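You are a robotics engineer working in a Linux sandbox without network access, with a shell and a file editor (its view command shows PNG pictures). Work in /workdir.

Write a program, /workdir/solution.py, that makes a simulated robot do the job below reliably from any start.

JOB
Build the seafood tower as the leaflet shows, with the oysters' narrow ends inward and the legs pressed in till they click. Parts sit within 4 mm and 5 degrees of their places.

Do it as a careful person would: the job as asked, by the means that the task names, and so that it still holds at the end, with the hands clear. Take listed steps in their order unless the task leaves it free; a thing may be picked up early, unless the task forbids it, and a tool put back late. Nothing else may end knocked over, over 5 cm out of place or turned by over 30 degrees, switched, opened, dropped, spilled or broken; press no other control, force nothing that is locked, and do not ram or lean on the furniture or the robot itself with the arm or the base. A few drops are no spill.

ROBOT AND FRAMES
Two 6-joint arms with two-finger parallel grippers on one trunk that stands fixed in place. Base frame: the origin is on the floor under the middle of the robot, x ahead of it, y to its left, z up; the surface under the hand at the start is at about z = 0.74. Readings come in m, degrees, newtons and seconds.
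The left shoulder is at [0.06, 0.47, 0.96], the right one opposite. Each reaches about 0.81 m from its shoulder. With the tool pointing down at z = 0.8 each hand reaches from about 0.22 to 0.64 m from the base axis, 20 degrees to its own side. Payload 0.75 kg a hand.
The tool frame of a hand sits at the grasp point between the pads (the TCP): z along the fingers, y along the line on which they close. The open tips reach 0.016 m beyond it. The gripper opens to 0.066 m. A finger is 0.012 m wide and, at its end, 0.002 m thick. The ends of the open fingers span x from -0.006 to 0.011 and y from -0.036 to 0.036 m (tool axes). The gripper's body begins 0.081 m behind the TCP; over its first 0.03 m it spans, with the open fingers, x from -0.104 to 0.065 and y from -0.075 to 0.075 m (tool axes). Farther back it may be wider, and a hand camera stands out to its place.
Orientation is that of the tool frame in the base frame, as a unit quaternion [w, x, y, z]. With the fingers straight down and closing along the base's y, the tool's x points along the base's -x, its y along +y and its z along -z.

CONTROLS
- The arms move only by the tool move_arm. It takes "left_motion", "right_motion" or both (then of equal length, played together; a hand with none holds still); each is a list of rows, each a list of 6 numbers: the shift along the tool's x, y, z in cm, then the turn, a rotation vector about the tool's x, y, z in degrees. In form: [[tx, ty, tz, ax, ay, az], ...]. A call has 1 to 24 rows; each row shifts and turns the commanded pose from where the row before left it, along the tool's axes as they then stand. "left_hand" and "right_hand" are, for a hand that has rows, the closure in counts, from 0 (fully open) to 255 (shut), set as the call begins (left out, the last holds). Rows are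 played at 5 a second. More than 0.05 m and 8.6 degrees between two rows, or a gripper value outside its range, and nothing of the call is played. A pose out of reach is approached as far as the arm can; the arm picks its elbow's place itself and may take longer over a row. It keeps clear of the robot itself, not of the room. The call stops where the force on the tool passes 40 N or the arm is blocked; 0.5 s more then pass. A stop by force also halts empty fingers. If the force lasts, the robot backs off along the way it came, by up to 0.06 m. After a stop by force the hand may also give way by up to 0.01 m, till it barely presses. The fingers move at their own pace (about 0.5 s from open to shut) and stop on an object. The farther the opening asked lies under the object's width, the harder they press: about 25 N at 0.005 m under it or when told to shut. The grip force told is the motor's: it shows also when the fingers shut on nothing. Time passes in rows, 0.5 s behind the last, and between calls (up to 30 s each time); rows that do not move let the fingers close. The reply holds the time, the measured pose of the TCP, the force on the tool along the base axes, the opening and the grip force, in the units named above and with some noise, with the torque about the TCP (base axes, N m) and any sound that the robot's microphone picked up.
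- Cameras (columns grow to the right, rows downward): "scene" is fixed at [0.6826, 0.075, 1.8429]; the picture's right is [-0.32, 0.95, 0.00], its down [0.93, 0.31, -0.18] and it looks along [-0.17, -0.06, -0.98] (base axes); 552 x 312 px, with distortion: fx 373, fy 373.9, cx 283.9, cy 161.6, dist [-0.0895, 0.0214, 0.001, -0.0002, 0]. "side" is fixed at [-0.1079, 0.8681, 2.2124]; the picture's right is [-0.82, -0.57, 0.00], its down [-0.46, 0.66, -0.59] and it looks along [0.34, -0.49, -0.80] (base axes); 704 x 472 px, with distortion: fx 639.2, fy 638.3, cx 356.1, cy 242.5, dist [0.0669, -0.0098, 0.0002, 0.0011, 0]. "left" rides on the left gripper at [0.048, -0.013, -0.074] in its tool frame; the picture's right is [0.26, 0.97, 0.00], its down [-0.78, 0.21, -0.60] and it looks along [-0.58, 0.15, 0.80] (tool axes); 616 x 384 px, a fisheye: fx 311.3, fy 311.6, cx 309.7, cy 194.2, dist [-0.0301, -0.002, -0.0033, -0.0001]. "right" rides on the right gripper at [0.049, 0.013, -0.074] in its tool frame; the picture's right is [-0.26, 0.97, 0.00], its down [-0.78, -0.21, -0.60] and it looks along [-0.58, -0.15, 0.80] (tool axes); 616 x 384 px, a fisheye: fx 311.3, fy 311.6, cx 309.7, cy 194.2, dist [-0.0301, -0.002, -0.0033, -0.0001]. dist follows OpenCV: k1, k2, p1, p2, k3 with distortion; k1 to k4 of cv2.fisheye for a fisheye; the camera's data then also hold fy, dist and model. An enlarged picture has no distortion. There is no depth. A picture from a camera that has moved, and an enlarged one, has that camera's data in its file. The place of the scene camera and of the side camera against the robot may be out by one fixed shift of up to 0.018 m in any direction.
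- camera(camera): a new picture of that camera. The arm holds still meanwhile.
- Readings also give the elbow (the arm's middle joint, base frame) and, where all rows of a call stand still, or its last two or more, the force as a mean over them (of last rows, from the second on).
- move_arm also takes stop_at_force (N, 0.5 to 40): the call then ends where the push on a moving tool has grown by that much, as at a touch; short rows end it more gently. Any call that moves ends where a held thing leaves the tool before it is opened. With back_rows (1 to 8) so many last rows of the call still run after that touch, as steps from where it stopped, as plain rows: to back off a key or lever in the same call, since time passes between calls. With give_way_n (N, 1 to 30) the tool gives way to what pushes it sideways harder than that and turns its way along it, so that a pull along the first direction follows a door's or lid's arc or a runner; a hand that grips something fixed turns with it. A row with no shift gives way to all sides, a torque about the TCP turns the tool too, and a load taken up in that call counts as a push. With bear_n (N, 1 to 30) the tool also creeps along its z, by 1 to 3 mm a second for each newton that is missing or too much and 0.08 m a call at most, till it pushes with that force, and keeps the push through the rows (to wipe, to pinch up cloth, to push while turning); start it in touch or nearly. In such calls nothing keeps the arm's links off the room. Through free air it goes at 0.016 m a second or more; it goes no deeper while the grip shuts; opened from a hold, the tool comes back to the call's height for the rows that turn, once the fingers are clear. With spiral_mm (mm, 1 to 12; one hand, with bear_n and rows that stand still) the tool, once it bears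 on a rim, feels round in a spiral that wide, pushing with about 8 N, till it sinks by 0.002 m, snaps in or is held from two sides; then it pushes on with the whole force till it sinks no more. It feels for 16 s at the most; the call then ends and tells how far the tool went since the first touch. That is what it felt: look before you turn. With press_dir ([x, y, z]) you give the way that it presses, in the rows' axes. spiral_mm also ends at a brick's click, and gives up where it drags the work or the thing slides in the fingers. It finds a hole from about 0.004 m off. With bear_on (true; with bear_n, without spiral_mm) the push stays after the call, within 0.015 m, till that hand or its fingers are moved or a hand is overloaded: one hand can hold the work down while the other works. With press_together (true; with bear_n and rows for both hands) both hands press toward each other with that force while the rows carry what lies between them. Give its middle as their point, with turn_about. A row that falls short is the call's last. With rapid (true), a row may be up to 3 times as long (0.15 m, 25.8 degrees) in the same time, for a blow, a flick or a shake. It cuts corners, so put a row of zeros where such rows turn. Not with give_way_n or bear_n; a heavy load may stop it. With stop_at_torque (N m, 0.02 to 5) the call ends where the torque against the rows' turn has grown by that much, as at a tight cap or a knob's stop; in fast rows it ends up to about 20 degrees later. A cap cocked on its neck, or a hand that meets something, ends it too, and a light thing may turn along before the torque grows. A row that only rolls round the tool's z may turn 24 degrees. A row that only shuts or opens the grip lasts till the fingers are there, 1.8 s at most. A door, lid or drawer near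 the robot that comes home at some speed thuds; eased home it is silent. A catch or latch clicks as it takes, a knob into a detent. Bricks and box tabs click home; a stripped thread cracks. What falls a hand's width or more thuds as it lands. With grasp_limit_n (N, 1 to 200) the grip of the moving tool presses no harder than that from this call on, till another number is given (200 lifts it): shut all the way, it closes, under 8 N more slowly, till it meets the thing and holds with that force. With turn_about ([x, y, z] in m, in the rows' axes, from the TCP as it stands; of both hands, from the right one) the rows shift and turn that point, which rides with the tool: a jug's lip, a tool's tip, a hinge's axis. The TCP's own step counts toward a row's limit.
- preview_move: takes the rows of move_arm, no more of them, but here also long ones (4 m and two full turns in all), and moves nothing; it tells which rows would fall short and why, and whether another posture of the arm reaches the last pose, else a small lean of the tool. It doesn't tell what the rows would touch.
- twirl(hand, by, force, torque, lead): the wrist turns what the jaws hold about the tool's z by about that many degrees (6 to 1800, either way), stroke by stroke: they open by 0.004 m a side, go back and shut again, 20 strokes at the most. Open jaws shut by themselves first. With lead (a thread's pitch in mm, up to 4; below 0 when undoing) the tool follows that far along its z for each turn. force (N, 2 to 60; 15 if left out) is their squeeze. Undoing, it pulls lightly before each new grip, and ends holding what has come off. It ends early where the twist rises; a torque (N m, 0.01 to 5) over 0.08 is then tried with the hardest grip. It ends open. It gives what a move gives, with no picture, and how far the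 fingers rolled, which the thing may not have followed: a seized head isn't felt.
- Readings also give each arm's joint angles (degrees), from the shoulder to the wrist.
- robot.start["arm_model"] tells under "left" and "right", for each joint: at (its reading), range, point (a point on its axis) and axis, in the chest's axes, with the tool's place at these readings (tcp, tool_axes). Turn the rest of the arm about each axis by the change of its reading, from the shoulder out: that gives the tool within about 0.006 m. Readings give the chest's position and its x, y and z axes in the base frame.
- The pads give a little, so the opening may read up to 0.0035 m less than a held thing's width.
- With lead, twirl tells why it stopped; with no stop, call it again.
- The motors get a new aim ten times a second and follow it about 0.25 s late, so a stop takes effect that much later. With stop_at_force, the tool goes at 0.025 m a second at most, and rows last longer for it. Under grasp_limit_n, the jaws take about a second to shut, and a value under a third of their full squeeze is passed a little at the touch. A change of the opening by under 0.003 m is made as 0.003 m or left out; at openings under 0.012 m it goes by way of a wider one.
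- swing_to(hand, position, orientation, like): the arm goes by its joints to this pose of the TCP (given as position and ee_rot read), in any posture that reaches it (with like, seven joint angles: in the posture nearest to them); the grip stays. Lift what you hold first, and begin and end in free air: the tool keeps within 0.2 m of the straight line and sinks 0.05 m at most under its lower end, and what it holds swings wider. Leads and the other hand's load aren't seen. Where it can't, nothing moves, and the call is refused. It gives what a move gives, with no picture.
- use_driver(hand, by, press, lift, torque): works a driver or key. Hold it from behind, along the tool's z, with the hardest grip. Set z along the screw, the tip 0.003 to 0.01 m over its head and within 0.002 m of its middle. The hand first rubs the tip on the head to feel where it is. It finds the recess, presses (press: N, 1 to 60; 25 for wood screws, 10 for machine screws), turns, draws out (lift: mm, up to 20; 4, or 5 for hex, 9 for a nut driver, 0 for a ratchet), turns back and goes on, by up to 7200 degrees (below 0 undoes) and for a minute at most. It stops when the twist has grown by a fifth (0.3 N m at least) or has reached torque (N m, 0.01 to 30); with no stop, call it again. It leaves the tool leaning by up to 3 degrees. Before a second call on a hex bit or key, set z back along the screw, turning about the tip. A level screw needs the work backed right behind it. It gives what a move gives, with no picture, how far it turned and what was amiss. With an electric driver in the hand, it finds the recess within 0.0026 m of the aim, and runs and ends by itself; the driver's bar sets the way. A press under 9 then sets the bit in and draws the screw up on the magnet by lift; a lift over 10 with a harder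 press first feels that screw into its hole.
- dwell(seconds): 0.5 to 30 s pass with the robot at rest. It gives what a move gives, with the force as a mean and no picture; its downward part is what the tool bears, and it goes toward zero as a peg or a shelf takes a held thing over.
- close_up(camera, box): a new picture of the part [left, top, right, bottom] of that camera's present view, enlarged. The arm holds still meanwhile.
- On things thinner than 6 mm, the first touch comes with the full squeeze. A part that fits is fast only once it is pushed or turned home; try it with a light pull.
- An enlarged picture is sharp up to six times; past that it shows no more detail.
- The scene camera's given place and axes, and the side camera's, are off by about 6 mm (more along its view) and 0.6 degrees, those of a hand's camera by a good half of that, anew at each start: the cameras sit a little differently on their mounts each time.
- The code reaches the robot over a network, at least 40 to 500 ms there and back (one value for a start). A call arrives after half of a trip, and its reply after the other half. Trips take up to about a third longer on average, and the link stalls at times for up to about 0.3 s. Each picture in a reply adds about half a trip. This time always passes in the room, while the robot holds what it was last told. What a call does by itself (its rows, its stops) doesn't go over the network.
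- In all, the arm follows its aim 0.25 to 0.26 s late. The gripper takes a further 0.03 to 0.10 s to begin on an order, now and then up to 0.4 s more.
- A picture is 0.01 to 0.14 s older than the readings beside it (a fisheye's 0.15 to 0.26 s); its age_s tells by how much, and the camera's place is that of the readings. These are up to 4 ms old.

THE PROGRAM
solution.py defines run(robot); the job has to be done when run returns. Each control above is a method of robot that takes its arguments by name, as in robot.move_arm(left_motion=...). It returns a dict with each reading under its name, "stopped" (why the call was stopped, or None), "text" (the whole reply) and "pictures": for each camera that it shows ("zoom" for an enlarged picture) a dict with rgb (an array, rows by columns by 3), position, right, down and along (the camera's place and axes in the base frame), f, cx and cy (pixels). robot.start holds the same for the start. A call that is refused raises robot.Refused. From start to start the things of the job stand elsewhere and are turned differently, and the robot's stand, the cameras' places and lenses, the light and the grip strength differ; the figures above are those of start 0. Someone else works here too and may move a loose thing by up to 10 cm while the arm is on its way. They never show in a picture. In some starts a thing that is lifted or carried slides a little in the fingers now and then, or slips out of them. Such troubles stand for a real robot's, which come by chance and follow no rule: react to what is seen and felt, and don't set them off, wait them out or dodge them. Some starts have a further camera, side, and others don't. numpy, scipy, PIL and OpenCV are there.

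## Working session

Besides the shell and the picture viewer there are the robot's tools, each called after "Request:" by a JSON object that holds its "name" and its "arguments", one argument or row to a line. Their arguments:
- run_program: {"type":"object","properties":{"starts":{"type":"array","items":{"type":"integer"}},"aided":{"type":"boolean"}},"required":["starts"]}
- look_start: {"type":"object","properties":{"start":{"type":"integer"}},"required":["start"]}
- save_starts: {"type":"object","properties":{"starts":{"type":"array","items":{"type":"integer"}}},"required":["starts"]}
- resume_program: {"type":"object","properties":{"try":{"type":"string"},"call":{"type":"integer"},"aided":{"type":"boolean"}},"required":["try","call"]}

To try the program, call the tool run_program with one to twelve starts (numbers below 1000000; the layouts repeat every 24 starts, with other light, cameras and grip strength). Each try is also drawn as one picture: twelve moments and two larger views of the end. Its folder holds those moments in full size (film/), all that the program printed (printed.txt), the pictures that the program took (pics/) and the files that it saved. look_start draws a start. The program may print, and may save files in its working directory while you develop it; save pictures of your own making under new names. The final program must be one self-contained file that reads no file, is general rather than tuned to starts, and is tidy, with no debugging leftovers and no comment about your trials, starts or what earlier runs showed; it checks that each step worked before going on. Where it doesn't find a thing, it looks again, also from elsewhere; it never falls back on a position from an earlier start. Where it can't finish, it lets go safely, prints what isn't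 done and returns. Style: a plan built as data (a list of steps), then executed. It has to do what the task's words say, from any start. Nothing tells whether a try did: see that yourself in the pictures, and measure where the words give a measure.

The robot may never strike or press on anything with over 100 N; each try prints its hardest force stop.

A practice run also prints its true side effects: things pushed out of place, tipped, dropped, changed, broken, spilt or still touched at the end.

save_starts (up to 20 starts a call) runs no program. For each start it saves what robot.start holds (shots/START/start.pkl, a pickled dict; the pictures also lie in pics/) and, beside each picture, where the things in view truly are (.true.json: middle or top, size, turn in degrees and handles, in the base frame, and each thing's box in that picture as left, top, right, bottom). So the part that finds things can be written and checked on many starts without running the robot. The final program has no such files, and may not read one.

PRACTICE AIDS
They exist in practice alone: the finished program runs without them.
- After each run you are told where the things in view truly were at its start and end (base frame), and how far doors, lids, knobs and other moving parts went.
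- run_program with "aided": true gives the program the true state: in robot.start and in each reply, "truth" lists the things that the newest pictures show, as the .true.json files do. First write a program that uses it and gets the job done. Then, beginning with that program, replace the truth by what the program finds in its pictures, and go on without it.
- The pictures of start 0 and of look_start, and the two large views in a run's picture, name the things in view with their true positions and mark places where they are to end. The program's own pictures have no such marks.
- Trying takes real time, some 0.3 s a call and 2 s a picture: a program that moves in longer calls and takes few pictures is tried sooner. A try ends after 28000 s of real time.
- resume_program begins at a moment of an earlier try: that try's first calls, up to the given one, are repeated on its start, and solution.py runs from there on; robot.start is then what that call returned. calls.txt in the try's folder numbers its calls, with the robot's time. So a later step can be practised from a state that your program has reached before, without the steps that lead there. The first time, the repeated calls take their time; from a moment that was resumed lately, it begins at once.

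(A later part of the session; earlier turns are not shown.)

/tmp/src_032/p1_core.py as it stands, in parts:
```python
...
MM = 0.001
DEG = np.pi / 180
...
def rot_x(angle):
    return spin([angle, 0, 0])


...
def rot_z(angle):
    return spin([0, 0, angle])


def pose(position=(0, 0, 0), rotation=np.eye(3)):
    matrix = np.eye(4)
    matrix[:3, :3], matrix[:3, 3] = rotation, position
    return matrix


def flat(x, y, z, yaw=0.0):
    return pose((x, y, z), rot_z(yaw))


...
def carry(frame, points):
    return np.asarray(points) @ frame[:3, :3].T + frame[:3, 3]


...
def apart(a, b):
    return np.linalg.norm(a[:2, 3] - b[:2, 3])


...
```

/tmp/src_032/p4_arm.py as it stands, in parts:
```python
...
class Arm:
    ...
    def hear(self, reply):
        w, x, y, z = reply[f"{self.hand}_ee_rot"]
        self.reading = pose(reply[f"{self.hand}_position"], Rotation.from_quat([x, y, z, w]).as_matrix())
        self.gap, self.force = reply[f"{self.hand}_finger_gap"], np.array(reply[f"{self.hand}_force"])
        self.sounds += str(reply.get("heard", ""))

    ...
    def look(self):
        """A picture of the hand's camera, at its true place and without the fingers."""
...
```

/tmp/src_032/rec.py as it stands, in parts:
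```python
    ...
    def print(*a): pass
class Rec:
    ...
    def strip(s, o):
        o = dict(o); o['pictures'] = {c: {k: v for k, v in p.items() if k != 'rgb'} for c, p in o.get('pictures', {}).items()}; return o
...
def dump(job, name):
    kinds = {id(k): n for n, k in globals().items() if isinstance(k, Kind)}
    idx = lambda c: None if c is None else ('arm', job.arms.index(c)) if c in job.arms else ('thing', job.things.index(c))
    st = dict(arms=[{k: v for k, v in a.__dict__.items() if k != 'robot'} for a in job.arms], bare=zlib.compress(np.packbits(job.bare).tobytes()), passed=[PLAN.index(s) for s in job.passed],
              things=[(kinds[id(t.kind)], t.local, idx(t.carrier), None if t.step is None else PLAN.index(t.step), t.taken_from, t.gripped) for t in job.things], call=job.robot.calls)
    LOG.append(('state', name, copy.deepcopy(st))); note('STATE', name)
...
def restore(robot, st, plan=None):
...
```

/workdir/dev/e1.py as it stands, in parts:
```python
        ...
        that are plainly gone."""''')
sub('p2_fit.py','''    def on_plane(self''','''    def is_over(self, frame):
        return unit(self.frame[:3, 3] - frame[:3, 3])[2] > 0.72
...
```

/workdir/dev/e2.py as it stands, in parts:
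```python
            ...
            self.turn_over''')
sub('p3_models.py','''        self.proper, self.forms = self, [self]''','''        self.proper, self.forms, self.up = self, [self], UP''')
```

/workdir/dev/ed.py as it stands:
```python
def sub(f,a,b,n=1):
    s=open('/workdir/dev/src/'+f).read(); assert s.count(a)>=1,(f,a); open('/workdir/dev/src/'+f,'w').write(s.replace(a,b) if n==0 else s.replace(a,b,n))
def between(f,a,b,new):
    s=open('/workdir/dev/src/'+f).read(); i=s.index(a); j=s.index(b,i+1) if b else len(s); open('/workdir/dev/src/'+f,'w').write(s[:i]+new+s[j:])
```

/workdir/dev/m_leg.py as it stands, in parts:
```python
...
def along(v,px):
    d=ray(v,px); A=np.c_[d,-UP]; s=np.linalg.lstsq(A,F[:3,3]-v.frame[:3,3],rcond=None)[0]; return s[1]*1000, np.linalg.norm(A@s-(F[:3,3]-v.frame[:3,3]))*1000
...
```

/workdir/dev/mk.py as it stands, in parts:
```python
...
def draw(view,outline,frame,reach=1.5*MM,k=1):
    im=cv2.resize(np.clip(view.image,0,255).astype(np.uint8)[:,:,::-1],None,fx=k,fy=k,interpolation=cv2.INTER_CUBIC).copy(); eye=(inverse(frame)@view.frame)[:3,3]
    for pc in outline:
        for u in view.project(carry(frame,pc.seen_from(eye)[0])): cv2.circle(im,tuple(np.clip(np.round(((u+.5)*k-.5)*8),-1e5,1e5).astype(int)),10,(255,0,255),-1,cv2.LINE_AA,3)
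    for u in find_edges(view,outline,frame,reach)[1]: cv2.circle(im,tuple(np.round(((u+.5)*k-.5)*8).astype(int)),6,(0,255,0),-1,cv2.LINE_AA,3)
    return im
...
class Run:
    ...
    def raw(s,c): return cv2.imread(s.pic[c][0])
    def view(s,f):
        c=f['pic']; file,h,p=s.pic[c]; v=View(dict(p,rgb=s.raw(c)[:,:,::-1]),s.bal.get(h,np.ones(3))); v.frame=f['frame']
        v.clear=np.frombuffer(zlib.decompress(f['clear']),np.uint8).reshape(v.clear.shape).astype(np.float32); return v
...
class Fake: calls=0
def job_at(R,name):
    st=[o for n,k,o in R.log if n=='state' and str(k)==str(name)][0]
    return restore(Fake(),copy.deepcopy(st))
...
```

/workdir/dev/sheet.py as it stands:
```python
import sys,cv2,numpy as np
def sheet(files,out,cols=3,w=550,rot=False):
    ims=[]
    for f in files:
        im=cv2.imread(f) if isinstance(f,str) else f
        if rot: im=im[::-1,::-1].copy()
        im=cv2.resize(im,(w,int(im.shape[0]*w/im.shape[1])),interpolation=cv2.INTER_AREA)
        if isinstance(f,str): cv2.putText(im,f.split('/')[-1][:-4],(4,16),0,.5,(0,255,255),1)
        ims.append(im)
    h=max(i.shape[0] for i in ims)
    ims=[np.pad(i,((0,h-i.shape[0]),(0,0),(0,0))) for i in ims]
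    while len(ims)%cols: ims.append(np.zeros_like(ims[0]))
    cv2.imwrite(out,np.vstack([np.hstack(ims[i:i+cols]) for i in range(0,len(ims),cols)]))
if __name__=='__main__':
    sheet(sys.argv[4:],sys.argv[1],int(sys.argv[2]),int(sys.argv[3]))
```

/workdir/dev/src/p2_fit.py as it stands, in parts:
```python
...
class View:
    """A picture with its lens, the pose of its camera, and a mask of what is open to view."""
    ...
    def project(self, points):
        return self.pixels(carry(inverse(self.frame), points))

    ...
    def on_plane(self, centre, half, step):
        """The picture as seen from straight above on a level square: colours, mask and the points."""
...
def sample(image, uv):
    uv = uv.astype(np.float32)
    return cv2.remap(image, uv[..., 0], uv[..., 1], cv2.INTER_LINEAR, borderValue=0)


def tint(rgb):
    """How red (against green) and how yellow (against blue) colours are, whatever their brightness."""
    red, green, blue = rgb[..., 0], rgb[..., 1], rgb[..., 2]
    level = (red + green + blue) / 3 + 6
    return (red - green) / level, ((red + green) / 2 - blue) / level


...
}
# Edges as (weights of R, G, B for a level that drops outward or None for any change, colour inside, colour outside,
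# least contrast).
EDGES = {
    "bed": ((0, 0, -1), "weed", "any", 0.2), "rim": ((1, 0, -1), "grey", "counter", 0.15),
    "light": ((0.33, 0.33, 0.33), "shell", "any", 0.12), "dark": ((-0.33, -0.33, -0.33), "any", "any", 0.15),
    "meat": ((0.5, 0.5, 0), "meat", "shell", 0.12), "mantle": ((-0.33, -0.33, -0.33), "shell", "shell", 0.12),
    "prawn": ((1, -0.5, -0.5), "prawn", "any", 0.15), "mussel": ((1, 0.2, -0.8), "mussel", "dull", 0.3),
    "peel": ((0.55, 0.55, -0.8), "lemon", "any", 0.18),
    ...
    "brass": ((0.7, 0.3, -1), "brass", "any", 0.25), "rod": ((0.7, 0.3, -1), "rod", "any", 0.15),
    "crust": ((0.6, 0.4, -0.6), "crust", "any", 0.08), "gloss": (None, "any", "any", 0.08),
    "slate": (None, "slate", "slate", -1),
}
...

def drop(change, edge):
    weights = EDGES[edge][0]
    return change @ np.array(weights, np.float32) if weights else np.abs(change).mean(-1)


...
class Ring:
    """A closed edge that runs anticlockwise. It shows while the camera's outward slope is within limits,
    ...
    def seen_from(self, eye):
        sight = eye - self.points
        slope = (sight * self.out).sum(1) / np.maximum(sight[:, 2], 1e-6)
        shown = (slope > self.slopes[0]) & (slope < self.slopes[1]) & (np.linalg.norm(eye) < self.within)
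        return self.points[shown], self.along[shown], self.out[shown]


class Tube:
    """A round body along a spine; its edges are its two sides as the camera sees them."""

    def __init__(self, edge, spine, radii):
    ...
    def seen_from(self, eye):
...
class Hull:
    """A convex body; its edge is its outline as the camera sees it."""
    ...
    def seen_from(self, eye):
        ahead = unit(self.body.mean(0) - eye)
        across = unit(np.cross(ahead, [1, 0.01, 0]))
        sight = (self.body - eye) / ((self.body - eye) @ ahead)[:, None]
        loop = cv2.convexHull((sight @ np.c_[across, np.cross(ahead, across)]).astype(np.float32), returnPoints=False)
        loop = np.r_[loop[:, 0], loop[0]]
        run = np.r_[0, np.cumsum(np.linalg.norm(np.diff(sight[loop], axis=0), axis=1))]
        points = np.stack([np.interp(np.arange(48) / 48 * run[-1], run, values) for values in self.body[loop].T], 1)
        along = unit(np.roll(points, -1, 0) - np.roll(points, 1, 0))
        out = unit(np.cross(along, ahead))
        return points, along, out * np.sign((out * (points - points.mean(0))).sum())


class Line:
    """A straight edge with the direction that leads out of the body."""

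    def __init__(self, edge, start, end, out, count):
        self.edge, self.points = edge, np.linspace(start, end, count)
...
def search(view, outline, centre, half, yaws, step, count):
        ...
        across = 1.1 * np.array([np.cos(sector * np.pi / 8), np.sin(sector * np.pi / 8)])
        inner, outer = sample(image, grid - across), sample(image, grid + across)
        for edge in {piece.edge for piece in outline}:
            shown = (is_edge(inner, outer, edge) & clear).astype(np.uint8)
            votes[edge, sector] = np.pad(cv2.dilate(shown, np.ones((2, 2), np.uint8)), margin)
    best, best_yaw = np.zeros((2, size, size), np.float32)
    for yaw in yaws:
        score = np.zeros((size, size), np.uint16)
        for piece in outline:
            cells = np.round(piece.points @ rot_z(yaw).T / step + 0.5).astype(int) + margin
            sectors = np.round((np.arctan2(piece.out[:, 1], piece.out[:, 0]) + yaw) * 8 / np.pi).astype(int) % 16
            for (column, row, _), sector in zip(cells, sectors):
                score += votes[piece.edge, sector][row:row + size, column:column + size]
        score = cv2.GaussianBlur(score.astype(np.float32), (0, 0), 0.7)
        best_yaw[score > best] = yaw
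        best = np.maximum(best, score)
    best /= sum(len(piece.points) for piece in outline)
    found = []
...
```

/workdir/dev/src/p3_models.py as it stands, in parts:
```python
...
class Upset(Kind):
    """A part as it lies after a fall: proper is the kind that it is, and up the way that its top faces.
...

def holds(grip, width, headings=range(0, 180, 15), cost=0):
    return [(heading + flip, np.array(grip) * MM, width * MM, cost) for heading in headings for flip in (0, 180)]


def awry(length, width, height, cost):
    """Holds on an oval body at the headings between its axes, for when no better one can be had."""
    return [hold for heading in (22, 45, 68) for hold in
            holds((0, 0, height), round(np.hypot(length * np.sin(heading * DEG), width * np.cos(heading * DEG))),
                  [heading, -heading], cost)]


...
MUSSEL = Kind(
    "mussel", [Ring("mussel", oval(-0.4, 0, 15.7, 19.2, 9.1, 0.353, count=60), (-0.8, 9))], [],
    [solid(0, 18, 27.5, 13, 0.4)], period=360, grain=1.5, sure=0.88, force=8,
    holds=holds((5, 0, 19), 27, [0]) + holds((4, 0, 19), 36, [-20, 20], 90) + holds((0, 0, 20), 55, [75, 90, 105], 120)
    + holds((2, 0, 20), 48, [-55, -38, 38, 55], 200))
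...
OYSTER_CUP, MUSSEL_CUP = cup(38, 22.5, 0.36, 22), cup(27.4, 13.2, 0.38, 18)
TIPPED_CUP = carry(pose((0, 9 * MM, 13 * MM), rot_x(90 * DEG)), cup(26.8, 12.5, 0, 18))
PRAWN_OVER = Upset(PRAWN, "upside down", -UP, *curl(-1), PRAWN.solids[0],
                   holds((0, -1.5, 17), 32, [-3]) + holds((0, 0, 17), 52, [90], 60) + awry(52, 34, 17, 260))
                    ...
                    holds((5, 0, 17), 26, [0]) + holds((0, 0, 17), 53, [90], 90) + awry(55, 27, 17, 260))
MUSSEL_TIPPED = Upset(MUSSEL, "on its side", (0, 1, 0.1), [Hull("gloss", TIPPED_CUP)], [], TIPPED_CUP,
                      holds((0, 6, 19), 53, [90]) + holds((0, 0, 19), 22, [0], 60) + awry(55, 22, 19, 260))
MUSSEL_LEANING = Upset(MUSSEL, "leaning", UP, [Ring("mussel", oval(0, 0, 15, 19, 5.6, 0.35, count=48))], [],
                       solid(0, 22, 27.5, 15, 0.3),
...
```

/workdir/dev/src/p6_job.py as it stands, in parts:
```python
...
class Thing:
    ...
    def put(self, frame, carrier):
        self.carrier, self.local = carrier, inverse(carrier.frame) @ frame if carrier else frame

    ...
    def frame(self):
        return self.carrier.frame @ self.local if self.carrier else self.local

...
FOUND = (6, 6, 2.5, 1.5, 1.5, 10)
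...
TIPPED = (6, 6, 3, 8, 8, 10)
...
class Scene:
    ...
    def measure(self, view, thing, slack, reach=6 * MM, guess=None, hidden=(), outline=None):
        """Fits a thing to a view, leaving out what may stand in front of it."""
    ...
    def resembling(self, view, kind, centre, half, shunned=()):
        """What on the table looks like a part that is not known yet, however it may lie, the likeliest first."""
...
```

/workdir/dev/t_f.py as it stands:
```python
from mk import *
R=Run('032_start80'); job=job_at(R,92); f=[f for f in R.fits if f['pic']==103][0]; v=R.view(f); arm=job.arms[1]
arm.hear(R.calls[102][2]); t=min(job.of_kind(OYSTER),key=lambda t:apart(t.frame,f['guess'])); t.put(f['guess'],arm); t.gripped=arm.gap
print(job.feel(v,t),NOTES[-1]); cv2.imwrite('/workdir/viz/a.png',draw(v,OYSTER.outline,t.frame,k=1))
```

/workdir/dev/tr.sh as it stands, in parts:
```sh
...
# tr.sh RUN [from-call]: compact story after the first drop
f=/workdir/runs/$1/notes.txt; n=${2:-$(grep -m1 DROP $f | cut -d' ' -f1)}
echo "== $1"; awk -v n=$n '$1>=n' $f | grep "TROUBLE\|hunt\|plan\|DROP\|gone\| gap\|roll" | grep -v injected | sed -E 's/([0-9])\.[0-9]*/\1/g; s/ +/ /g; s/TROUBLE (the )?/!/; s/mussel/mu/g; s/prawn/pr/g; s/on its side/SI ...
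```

```bash
cd /workdir/dev; cat > t_g.py <<'E'
from mk import *
ims=[]
for a in sys.argv[1:]:
    name,c=a.split(':'); R=Run('033_start'+name); c=int(c); c=min(p for p in R.pic if p>c)
    im=R.raw(c).copy(); cv2.putText(im,f'{name} {c}',(5,25),0,.8,(0,255,255),2); ims.append(im)
    print(name,c,[l.strip()[4:] for l in open(R.dir+'/notes.txt') if l.startswith(f'{c}   near')])
cv2.imwrite('/workdir/viz/a.png',np.vstack([np.hstack((ims+[0*ims[0]]*3)[i:i+3]) for i in range(0,len(ims),3)]))
E
OMP_NUM_THREADS=1 python t_g.py 85:934 85:568 90:635 93:558 86:619 86:628 80:810 85:924 90:625
```

```text
85 936 ['  near mussel upside down 0.84 0.33 1.00', '  near mussel on its side 0.78 0.40 1.00', '  near mussel upside down 0.68 0.64 0.88', '  near mussel on its side 0.66 0.38 0.88']
85 570 ['  near prawn 0.77 0.71 1.00']
90 637 ['  near mussel on its side 0.76 0.67 1.00', '  near mussel upside down 0.76 0.56 1.00', '  near mussel leaning 0.65 0.65 1.00', '  near mussel on its side 0.62 0.52 1.00']
93 560 ['  near prawn 0.75 0.33 0.96', '  near prawn upside down 0.67 0.40 1.00']
86 622 ['  near mussel upside down 0.92 0.38 0.98', '  near mussel on its side 0.84 0.48 1.00', '  near mussel on its side 0.77 0.42 1.00', '  near mussel upside down 0.73 0.36 0.81', '  near mussel upside down 0.66 0.46 1.00']
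86 630 ['  near mussel upside down 0.87 0.46 0.77', '  near mussel on its side 0.81 0.62 0.83', '  near mussel on its side 0.77 0.49 0.90', '  near mussel upside down 0.65 0.21 0.98', '  near mussel upside down 0.61 0.45 0.92']
80 812 []
85 929 []
90 630 []
```

View /workdir/viz/a.png

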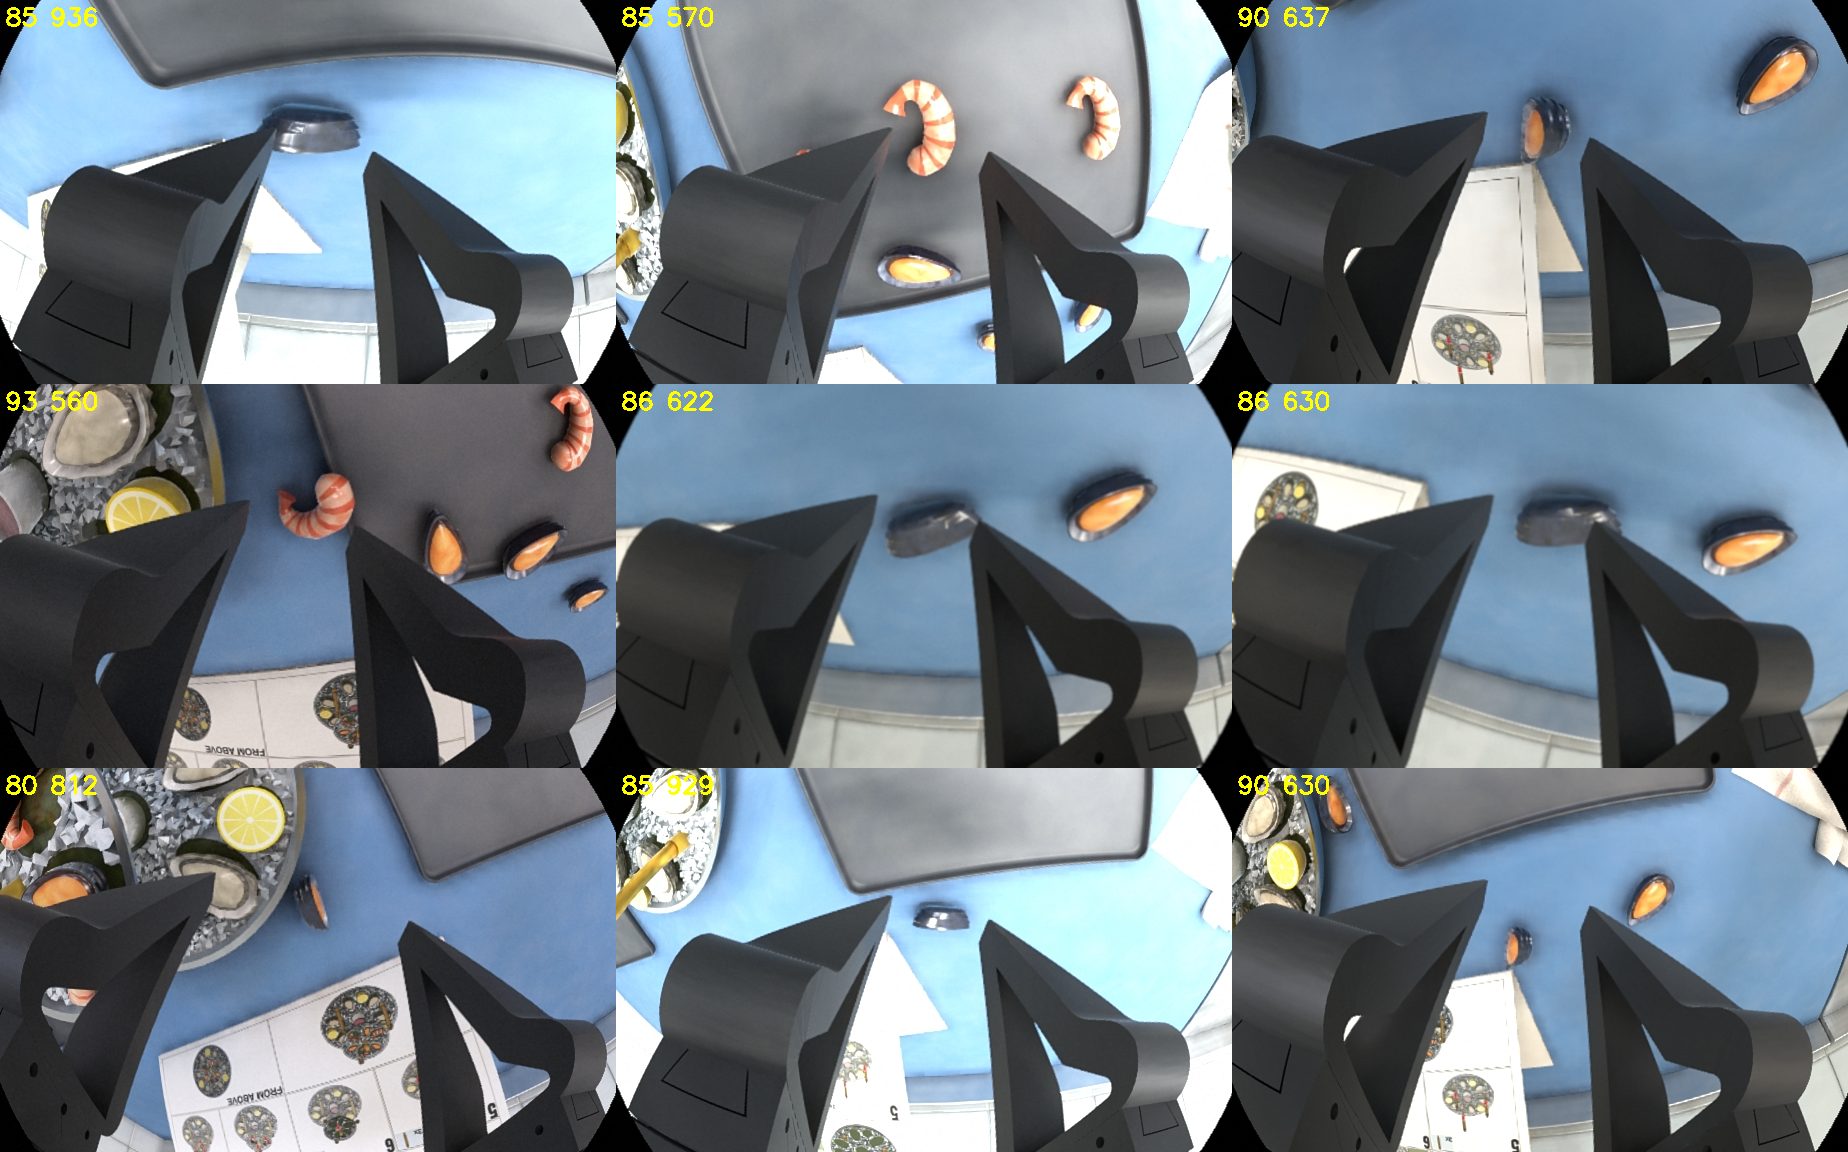

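```bash
cd /workdir/dev; cat > near_set.py <<'E'
from mk import *
import re
out=[]
for d in sorted(glob.glob('/workdir/runs/0[23]*')):
    name=d.split('/')[-1]
    if name[:3] not in('028','029','030','032','033') or name=='032_start80': continue
    try: R=Run(name); L=open(d+'/notes.txt').read().split('\n')
    except Exception as e: continue
    states=[k for n,k,o in R.log if n=='state' and 'arms' in o]; seen=[]
    for l in L:
        m=re.match(r'(\d+) hunt (\D+?) \[(.*)\]',l)
        if not m: continue
        c=int(m[1]); p=np.array(m[3].split(),float)*MM; kind=m[2].split()[0]
        pics=[q for q in R.pic if q>c]
        if not pics: continue
        pc=min(pics); st=[s for s in states if s=='ready' or int(s)<=c][-1]; job=job_at(R,st)
        file,h,pic=R.pic[pc]; arm=[a for a in job.arms if a.hand==h][0]
        class Rb:
            pictures=0
            def camera(s,camera): return dict(pictures={h:dict(pic,rgb=R.raw(pc)[:,:,::-1])})
        arm.robot=Rb(); arm.hear(R.calls[max(i for i in R.calls if i<pc and R.calls[i][0]!='camera')][2]); v=arm.look(); arm.robot=None; job.robot=None
        v.image=v.image.astype(np.float16); v.clear=v.clear>.5
        out.append(dict(name=name,pic=pc,kind=kind,p=p,view=v.__dict__,state=[o for n,k,o in R.log if n=='state' and k==st][0]))
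pickle.dump(out,open('/tmp/near.pkl','wb')); print(len(out),sum(o['kind']=='mussel' for o in out))
def V(o):
    v=View.__new__(View); v.__dict__.update(o['view']); v.image=v.image.astype(np.float32); v.clear=v.clear.astype(np.float32); return v
ims=[]
for i,o in enumerate(out):
    if o['kind']!='mussel': continue
    im=V(o).on_plane(o['p']+[0,0,.01],.05,.8*MM)[0]; im=np.clip(im,0,255).astype(np.uint8)[:,:,::-1].copy(); cv2.putText(im,str(i),(2,12),0,.45,(0,255,255),1); ims.append(im)
W=15; cv2.imwrite('/workdir/viz/a.png',np.vstack([np.hstack((ims+[0*ims[0]]*W)[i:i+W]) for i in range(0,len(ims),W)]))
E
OMP_NUM_THREADS=1 python near_set.py
```

```text
149 117
```

View /workdir/viz/a.png

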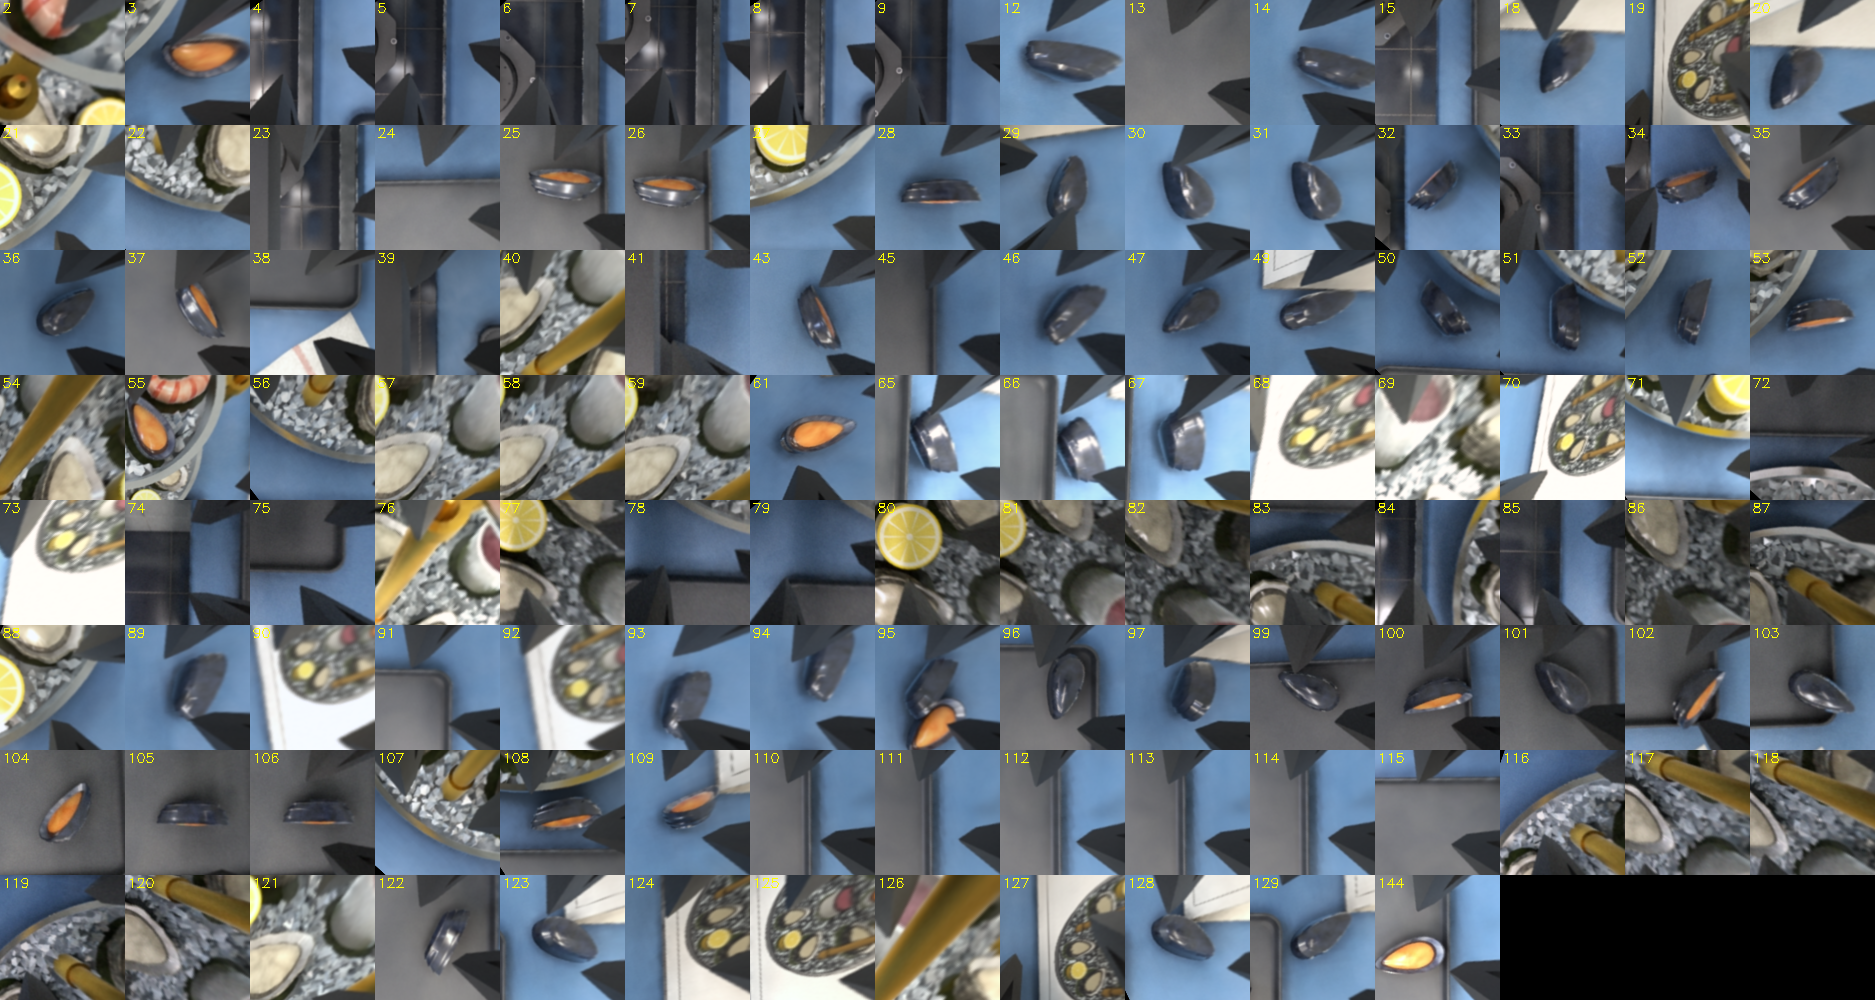

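```bash
cd /workdir/dev; cat > near_lib.py <<'E'
from mk import *
import mk
S=pickle.load(open('/tmp/near.pkl','rb'))
def V(o):
    v=View.__new__(View); v.__dict__.update(o['view']); v.image=v.image.astype(np.float32); v.clear=v.clear.astype(np.float32); return v
LAB={**{i:'O' for i in (12,14,18,20,29,30,31,36,47,49,96,99,101,103,123,128,129)},**{i:'S' for i in (25,26,28,32,34,35,37,43,46,50,51,52,53,65,66,67,89,93,94,95,97,100,102,105,106,108,109,122)},**{i:'U' for i in (3,61,104,144)}}
def job_of(o):
    job=restore(Fake(),copy.deepcopy(o['state']))
    job.things=[t for t in job.things if t.step or t.kind.proper.name!=o['kind'] or apart(t.frame,pose(o['p']))>.03]; job.things=[t for t in job.things if not t.held]; return job
E
cat > t_h.py <<'E'
from near_lib import *
rows=[]
for i in (12,18,30,36,46,51,65,93,97,123,25,35,96,99,101,105,122,103,57,82,110,72,68,116):
    o=S[i]; im,cl,_=V(o).on_plane(o['p']+[0,0,.01],.045,.6*MM); r,y=tint(im); b=im.mean(-1)
    col=lambda a,lo,hi: cv2.applyColorMap(np.clip((a-lo)/(hi-lo)*255,0,255).astype(np.uint8),cv2.COLORMAP_TURBO)
    rows.append(np.vstack([np.clip(im,0,255).astype(np.uint8)[:,:,::-1],col(y,-.8,.2),col(b,20,160)]))
cv2.imwrite('/workdir/viz/a.png',np.vstack([np.hstack(rows[:12]),np.hstack(rows[12:])]))
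E
OMP_NUM_THREADS=1 python t_h.py
```

```text
(no output)
```

View /workdir/viz/a.png

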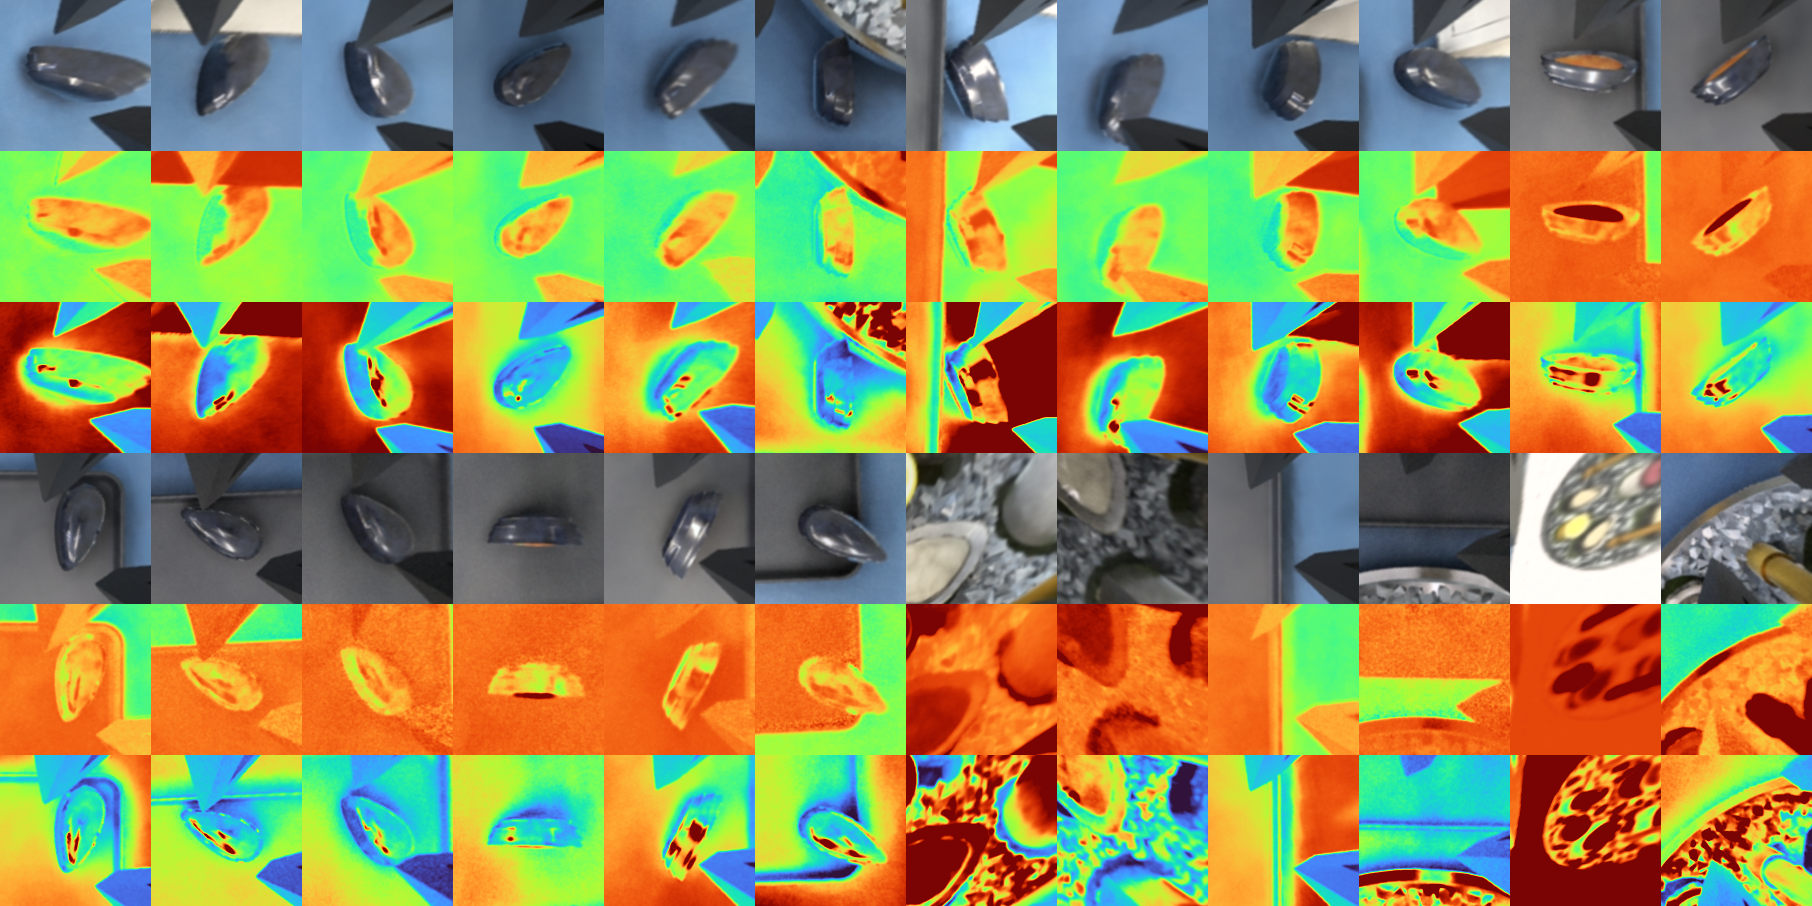

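```bash
cd /workdir/dev; cat > t_i.py <<'E'
from near_lib import *
from multiprocessing import Pool
var=sys.argv[1]
if var!='old':
    a,b,least=map(float,var.split(','))
    def drop(change,edge):
        w=EDGES[edge][0]
        if w: return change@np.array(w,np.float32)
        return np.maximum(-a*(change[...,2]+change[...,1])/2, b*(change[...,2]-change[...,0]))
    mk.drop=drop; EDGES['gloss']=(None,'any','any',least)
def rough(v,t):
    P=t.kind.solids[0]; c=P.mean(0); pts=np.vstack([c+(P-c)*k for k in (.3,.55,.75)])
    f=lambda d:sample(v.image,v.project(carry(t.frame,pts+d))[None])[0].mean(-1)
    I=f(0); return np.median((abs(f([.0015,0,0])-I)+abs(f([0,.0015,0])-I))/(I+10))
def one(i):
    o=S[i]; job=job_of(o); near=V(o); kind=MUSSEL; res=[]
    for score,thing,free in job.resembling(near,kind,o['p'],.05)[:5]:
        fit=max((job.measure(free,thing,TIPPED if thing.kind is kind else FOUND,reach*MM,thing.frame@flat(0,0,0,turn*DEG)) for turn in (0,-8,8,172,180,188) for reach in (2,4)),key=lambda f:f.matched)
        thing.put(fit.frame,thing.carrier)
        if fit.shown>.6: res.append((score*fit.share,score,fit.share,thing.kind.name,fit.frame,rough(near,thing)))
    return i,sorted(res,key=lambda r:-r[0])
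ids=[i for i,o in enumerate(S) if o['kind']=='mussel']
with Pool(2) as p: out=p.map(one,ids)
pickle.dump(out,open('/tmp/near_out.pkl','wb'))
code={'mussel':'U','mussel upside down':'O','mussel on its side':'S','mussel leaning':'L'}
for L in 'OSU': print(L,' '.join(f"{i}:{code[r[0][3]]}{r[0][0]*100:.0f}" if r else f'{i}:-' for i,r in out if LAB.get(i)==L))
print('ph',' '.join(f"{i}:{r[0][0]*100:.0f}/{r[0][5]*100:.0f}" for i,r in out if i not in LAB and r and r[0][0]>.35))
print('rough',np.sort([r[0][5]*100 for i,r in out if i in LAB and r]).round()[-12:])
ims=[]
for i,r in out:
    if i in LAB and r:
        v=V(S[i]); im=draw(v,KIND[r[0][3]].outline[:1],r[0][4],k=2); u=(v.project(r[0][4][:3,3]+[0,0,.01])*2).astype(int); im=np.pad(im,((150,150),(150,150),(0,0)))[u[1]+20:u[1]+280,u[0]+20:u[0]+280]; im=cv2.resize(im,(190,190),interpolation=cv2.INTER_AREA); cv2.putText(im,f'{i} {code[r[0][3]]}',(2,14),0,.5,(0,255,255),1); ims.append(im)
W=10; cv2.imwrite('/workdir/viz/a.png',np.vstack([np.hstack((ims+[0*ims[0]]*W)[i:i+W]) for i in range(0,len(ims),W)]))
E
export OMP_NUM_THREADS=1; time python t_i.py old; python t_i.py 1,1.5,0.12
```

```text
O 12:S48 14:S38 18:S41 20:S44 29:O61 30:O69 31:O71 36:O78 47:O70 49:O69 96:O65 99:O63 101:O63 103:O69 123:S47 128:S50 129:O86
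S 25:O46 26:S55 28:S75 32:S53 34:S62 35:S63 37:S45 43:S60 46:S56 50:O59 51:S73 52:S56 53:S65 65:O47 66:O52 67:O40 89:S42 93:- 94:S51 95:S58 97:S65 100:S60 102:O52 105:S68 106:S71 108:S74 109:S51 122:S60
U 3:U66 61:U99 104:L92 144:U94
ph 2:50/24 19:51/35 21:46/19 22:42/27 27:42/16 40:49/23 54:52/26 55:38/20 56:63/22 57:60/24 59:66/16 68:51/19 69:46/14 70:46/26 72:51/6 73:54/20 76:52/17 77:43/23 80:51/23 81:49/21 82:53/21 83:55/20 86:55/25 87:56/25 88:42/19 90:49/15 92:52/13 107:40/25 116:62/19 117:69/16 118:66/18 119:65/18 120:69/16 121:46/27 124:47/24 125:47/14 126:47/15 127:56/26
rough [12. 13. 13. 14. 15. 16. 17. 17. 19. 22. 25. 28.]
O 12:O39 14:S40 18:S37 20:S35 29:O44 30:O60 31:O64 36:O73 47:O71 49:O51 96:O46 99:O50 101:O50 103:S33 123:S30 128:O62 129:O66
S 25:L41 26:L42 28:S69 32:S46 34:S43 35:S45 37:L38 43:O45 46:O52 50:S60 51:S51 52:S43 53:S33 65:O39 66:O37 67:O34 89:O36 93:- 94:S48 95:S41 97:O29 100:S49 102:L41 105:S64 106:S60 108:L35 109:L40 122:S47
U 3:U66 61:U99 104:L92 144:U94
ph 116:42/18 118:37/16 119:41/19 120:42/19
rough [12. 12. 13. 14. 14. 15. 15. 16. 16. 17. 18. 21.]
real	1m11.989s
user	2m16.092s
sys	0m1.510s
```

View /workdir/viz/a.png

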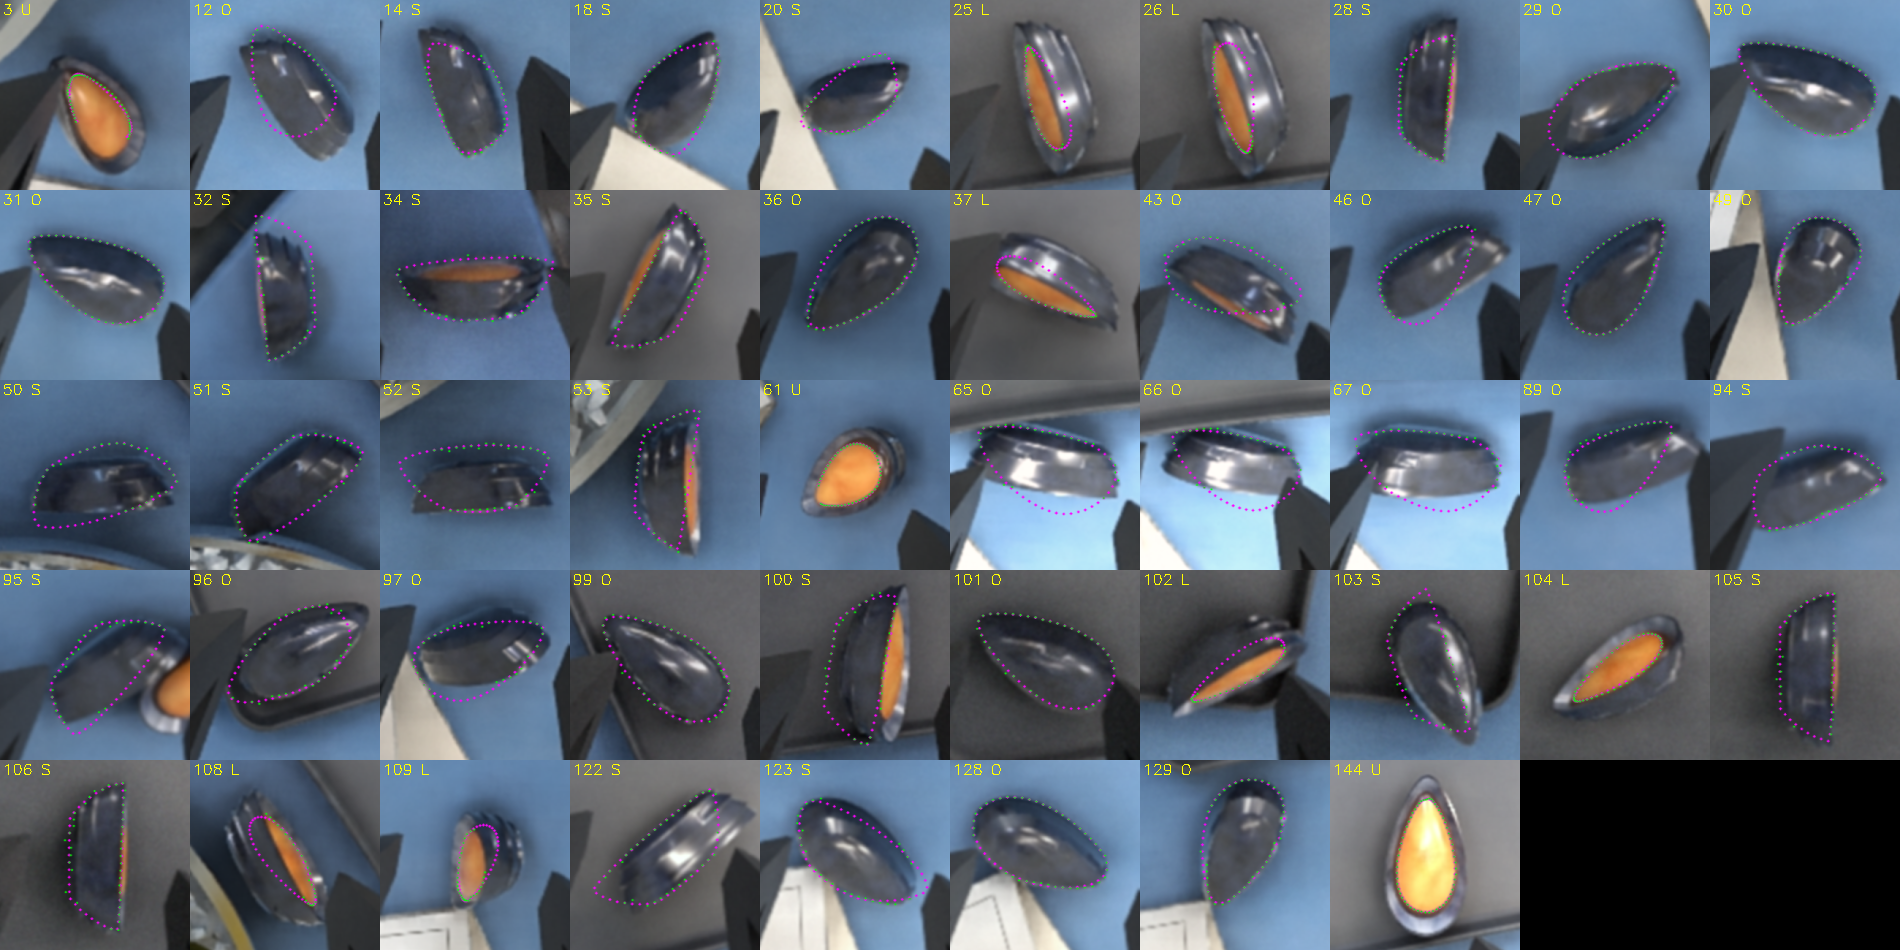

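```bash
cd /workdir/dev; cat > e3.py <<'E'
from ed import *
sub('p2_fit.py','''        return self.points[shown], self.along[shown], self.out[shown]

''','''        return self.points[shown], self.along[shown], self.out[shown]

    def flattened(self, eye, height):
        return self

''')
sub('p2_fit.py','''        return points, along, out * np.sign((out * (points - points.mean(0))).sum())
''','''        return points, along, out * np.sign((out * (points - points.mean(0))).sum())

    def flattened(self, eye, height):
        """The outline as it shows on a level plane."""
        sight = self.seen_from(eye)[0][::-1] - eye
        return Ring(self.edge, eye + sight * (height - eye[2]) / sight[:, 2:])
''')
sub('p2_fit.py','''        for piece in outline:
            cells = np.round''','''        eye = (view.frame[:3, 3] - centre) @ rot_z(yaw)
        for piece in (piece.flattened(eye, height) for piece in outline):
            cells = np.round''')
sub('p2_fit.py','''    return change @ np.array(weights, np.float32) if weights else np.abs(change).mean(-1)
''','''    weights = np.array(EDGES[edge][0], np.float32)
    return change @ weights if weights.ndim == 1 else (change @ weights.T).max(-1)
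''')
sub('p2_fit.py','''def drop(change, edge):
    weights = EDGES[edge][0]
''','''def drop(change, edge):
''')
sub('p2_fit.py','''"gloss": (None, "any", "any", 0.08),
    "slate": (None, "slate", "slate", -1),''','''"gloss": (((0, -0.5, -0.5), (-1.5, 0, 1.5)), "any", "any", 0.12),
    "slate": ((0, 0, 0), "slate", "slate", -1),''')
sub('p2_fit.py','''# Edges as (weights of R, G, B for a level that drops outward or None for any change, colour inside, colour outside,
# least contrast).''','''# Edges as (weights of R, G, B for a level that drops outward, or for either of two, colour inside, colour outside,
# least contrast).''')
between('p3_models.py','TIPPED_CUP = ','PRAWN_OVER','')
sub('p3_models.py','''def holds(grip''','''def on_flank(roll, side):
    """The way that a mussel's top faces when it lies on one of its flanks, and its body then."""
    rotation = rot_x(-roll * DEG) @ rot_z(10 * side * DEG - 90 * (side - 1) * DEG) @ rot_x(np.pi)
    body = MUSSEL_CUP @ rotation.T
    return -rotation[:, 2], body - [0, np.ptp(body[:, 1]) / 2 + body[:, 1].min(), body[:, 2].min()]


def holds(grip''')
between('p3_models.py','MUSSEL_TIPPED = ','MUSSEL_LEANING','''MUSSELS_TIPPED = [
    Upset(MUSSEL, "on its side", up, [Hull("gloss", body)], [], body,
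          holds((0, 6, 19), 53, [90]) + holds((0, 0, 19), 22, [0], 60) + awry(55, 22, 19, 260))
    for up, body in (on_flank(roll, side) for roll in (83, 63) for side in (1, -1))]
''')
E
python e3.py; cat > t_j.py <<'E'
from mk import *
for k in MUSSELS_TIPPED:
    b=k.solids[0]/MM; low=b[b[:,2]<.5]; print(k.up,b.min(0),b.max(0),low.min(0),low.max(0))
h=Hull('gloss',MUSSEL_CUP); r=h.flattened(np.array([.05,.02,.15]),.005); print((r.out*(r.points-r.points.mean(0))).sum())
E
OMP_NUM_THREADS=1 python t_j.py
python - <<'E'
s=open('/workdir/dev/t_i.py').read()
a=s.index("if var!='old'"); b=s.index('def rough')
s=s[:a]+"exec(var)\n"+s[b:]
s=s.replace("for turn in (0,-8,8,172,180,188) for reach in (2,4))","for turn in TURNS for reach in REACH)").replace("var=sys.argv[1]","var=sys.argv[1]; TURNS=(0,); REACH=(2,4); N=8").replace("[:5]:","[:N]:")
s=s.replace("thing.kind.name,fit.frame,rough(near,thing))","thing.kind.name,fit.frame,rough(near,thing),MUSSEL.forms.index(thing.kind))").replace("KIND[r[0][3]].outline","MUSSEL.forms[r[0][6]].outline").replace("f'{i} {code[r[0][3]]}'","f'{i} {code[r[0][3]]}{r[0][6]}'")
open('/workdir/dev/t_i.py','w').write(s)
E
OMP_NUM_THREADS=1 python t_i.py pass
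```

```text
[-0.    0.99  0.12] [-26.98  -9.88   0.  ] [27.08  9.88 28.52] [7.51 5.66 0.  ] [12.68  9.88  0.42]
[-0.    0.99  0.12] [-27.08  -9.88   0.  ] [26.98  9.88 28.52] [-12.68   5.66   0.  ] [-7.51  9.88  0.42]
[-0.    0.89  0.45] [-26.98 -12.81   0.  ] [27.08 12.81 27.64] [ 5.69 -1.13  0.  ] [12.26  4.67  0.45]
[-0.    0.89  0.45] [-27.08 -12.81   0.  ] [26.98 12.81 27.64] [-12.26  -1.13   0.  ] [-5.69  4.67  0.45]
0.8209898103205212multiprocessing.pool.RemoteTraceback: 
"""
Traceback (most recent call last):
  File "/workdir/dev/t_i.py", line 11, in one
    for score,thing,free in job.resembling(near,kind,o['p'],.05)[:N]:
                            ~~~~~~~~~~~~~~^^^^^^^^^^^^^^^^^^^^^^
  File "<string>", line 1308, in resembling
  File "<string>", line 1274, in likenesses
  File "<string>", line 509, in search
ValueError: operands could not be broadcast together with shapes (301,301) (0,0) (301,301) 
"""

The above exception was the direct cause of the following exception:

Traceback (most recent call last):
  File "/workdir/dev/t_i.py", line 17, in <module>
    with Pool(2) as p: out=p.map(one,ids)
                           ~~~~~^^^^^^^^^
ValueError: operands could not be broadcast together with shapes (301,301) (0,0) (301,301) 
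```

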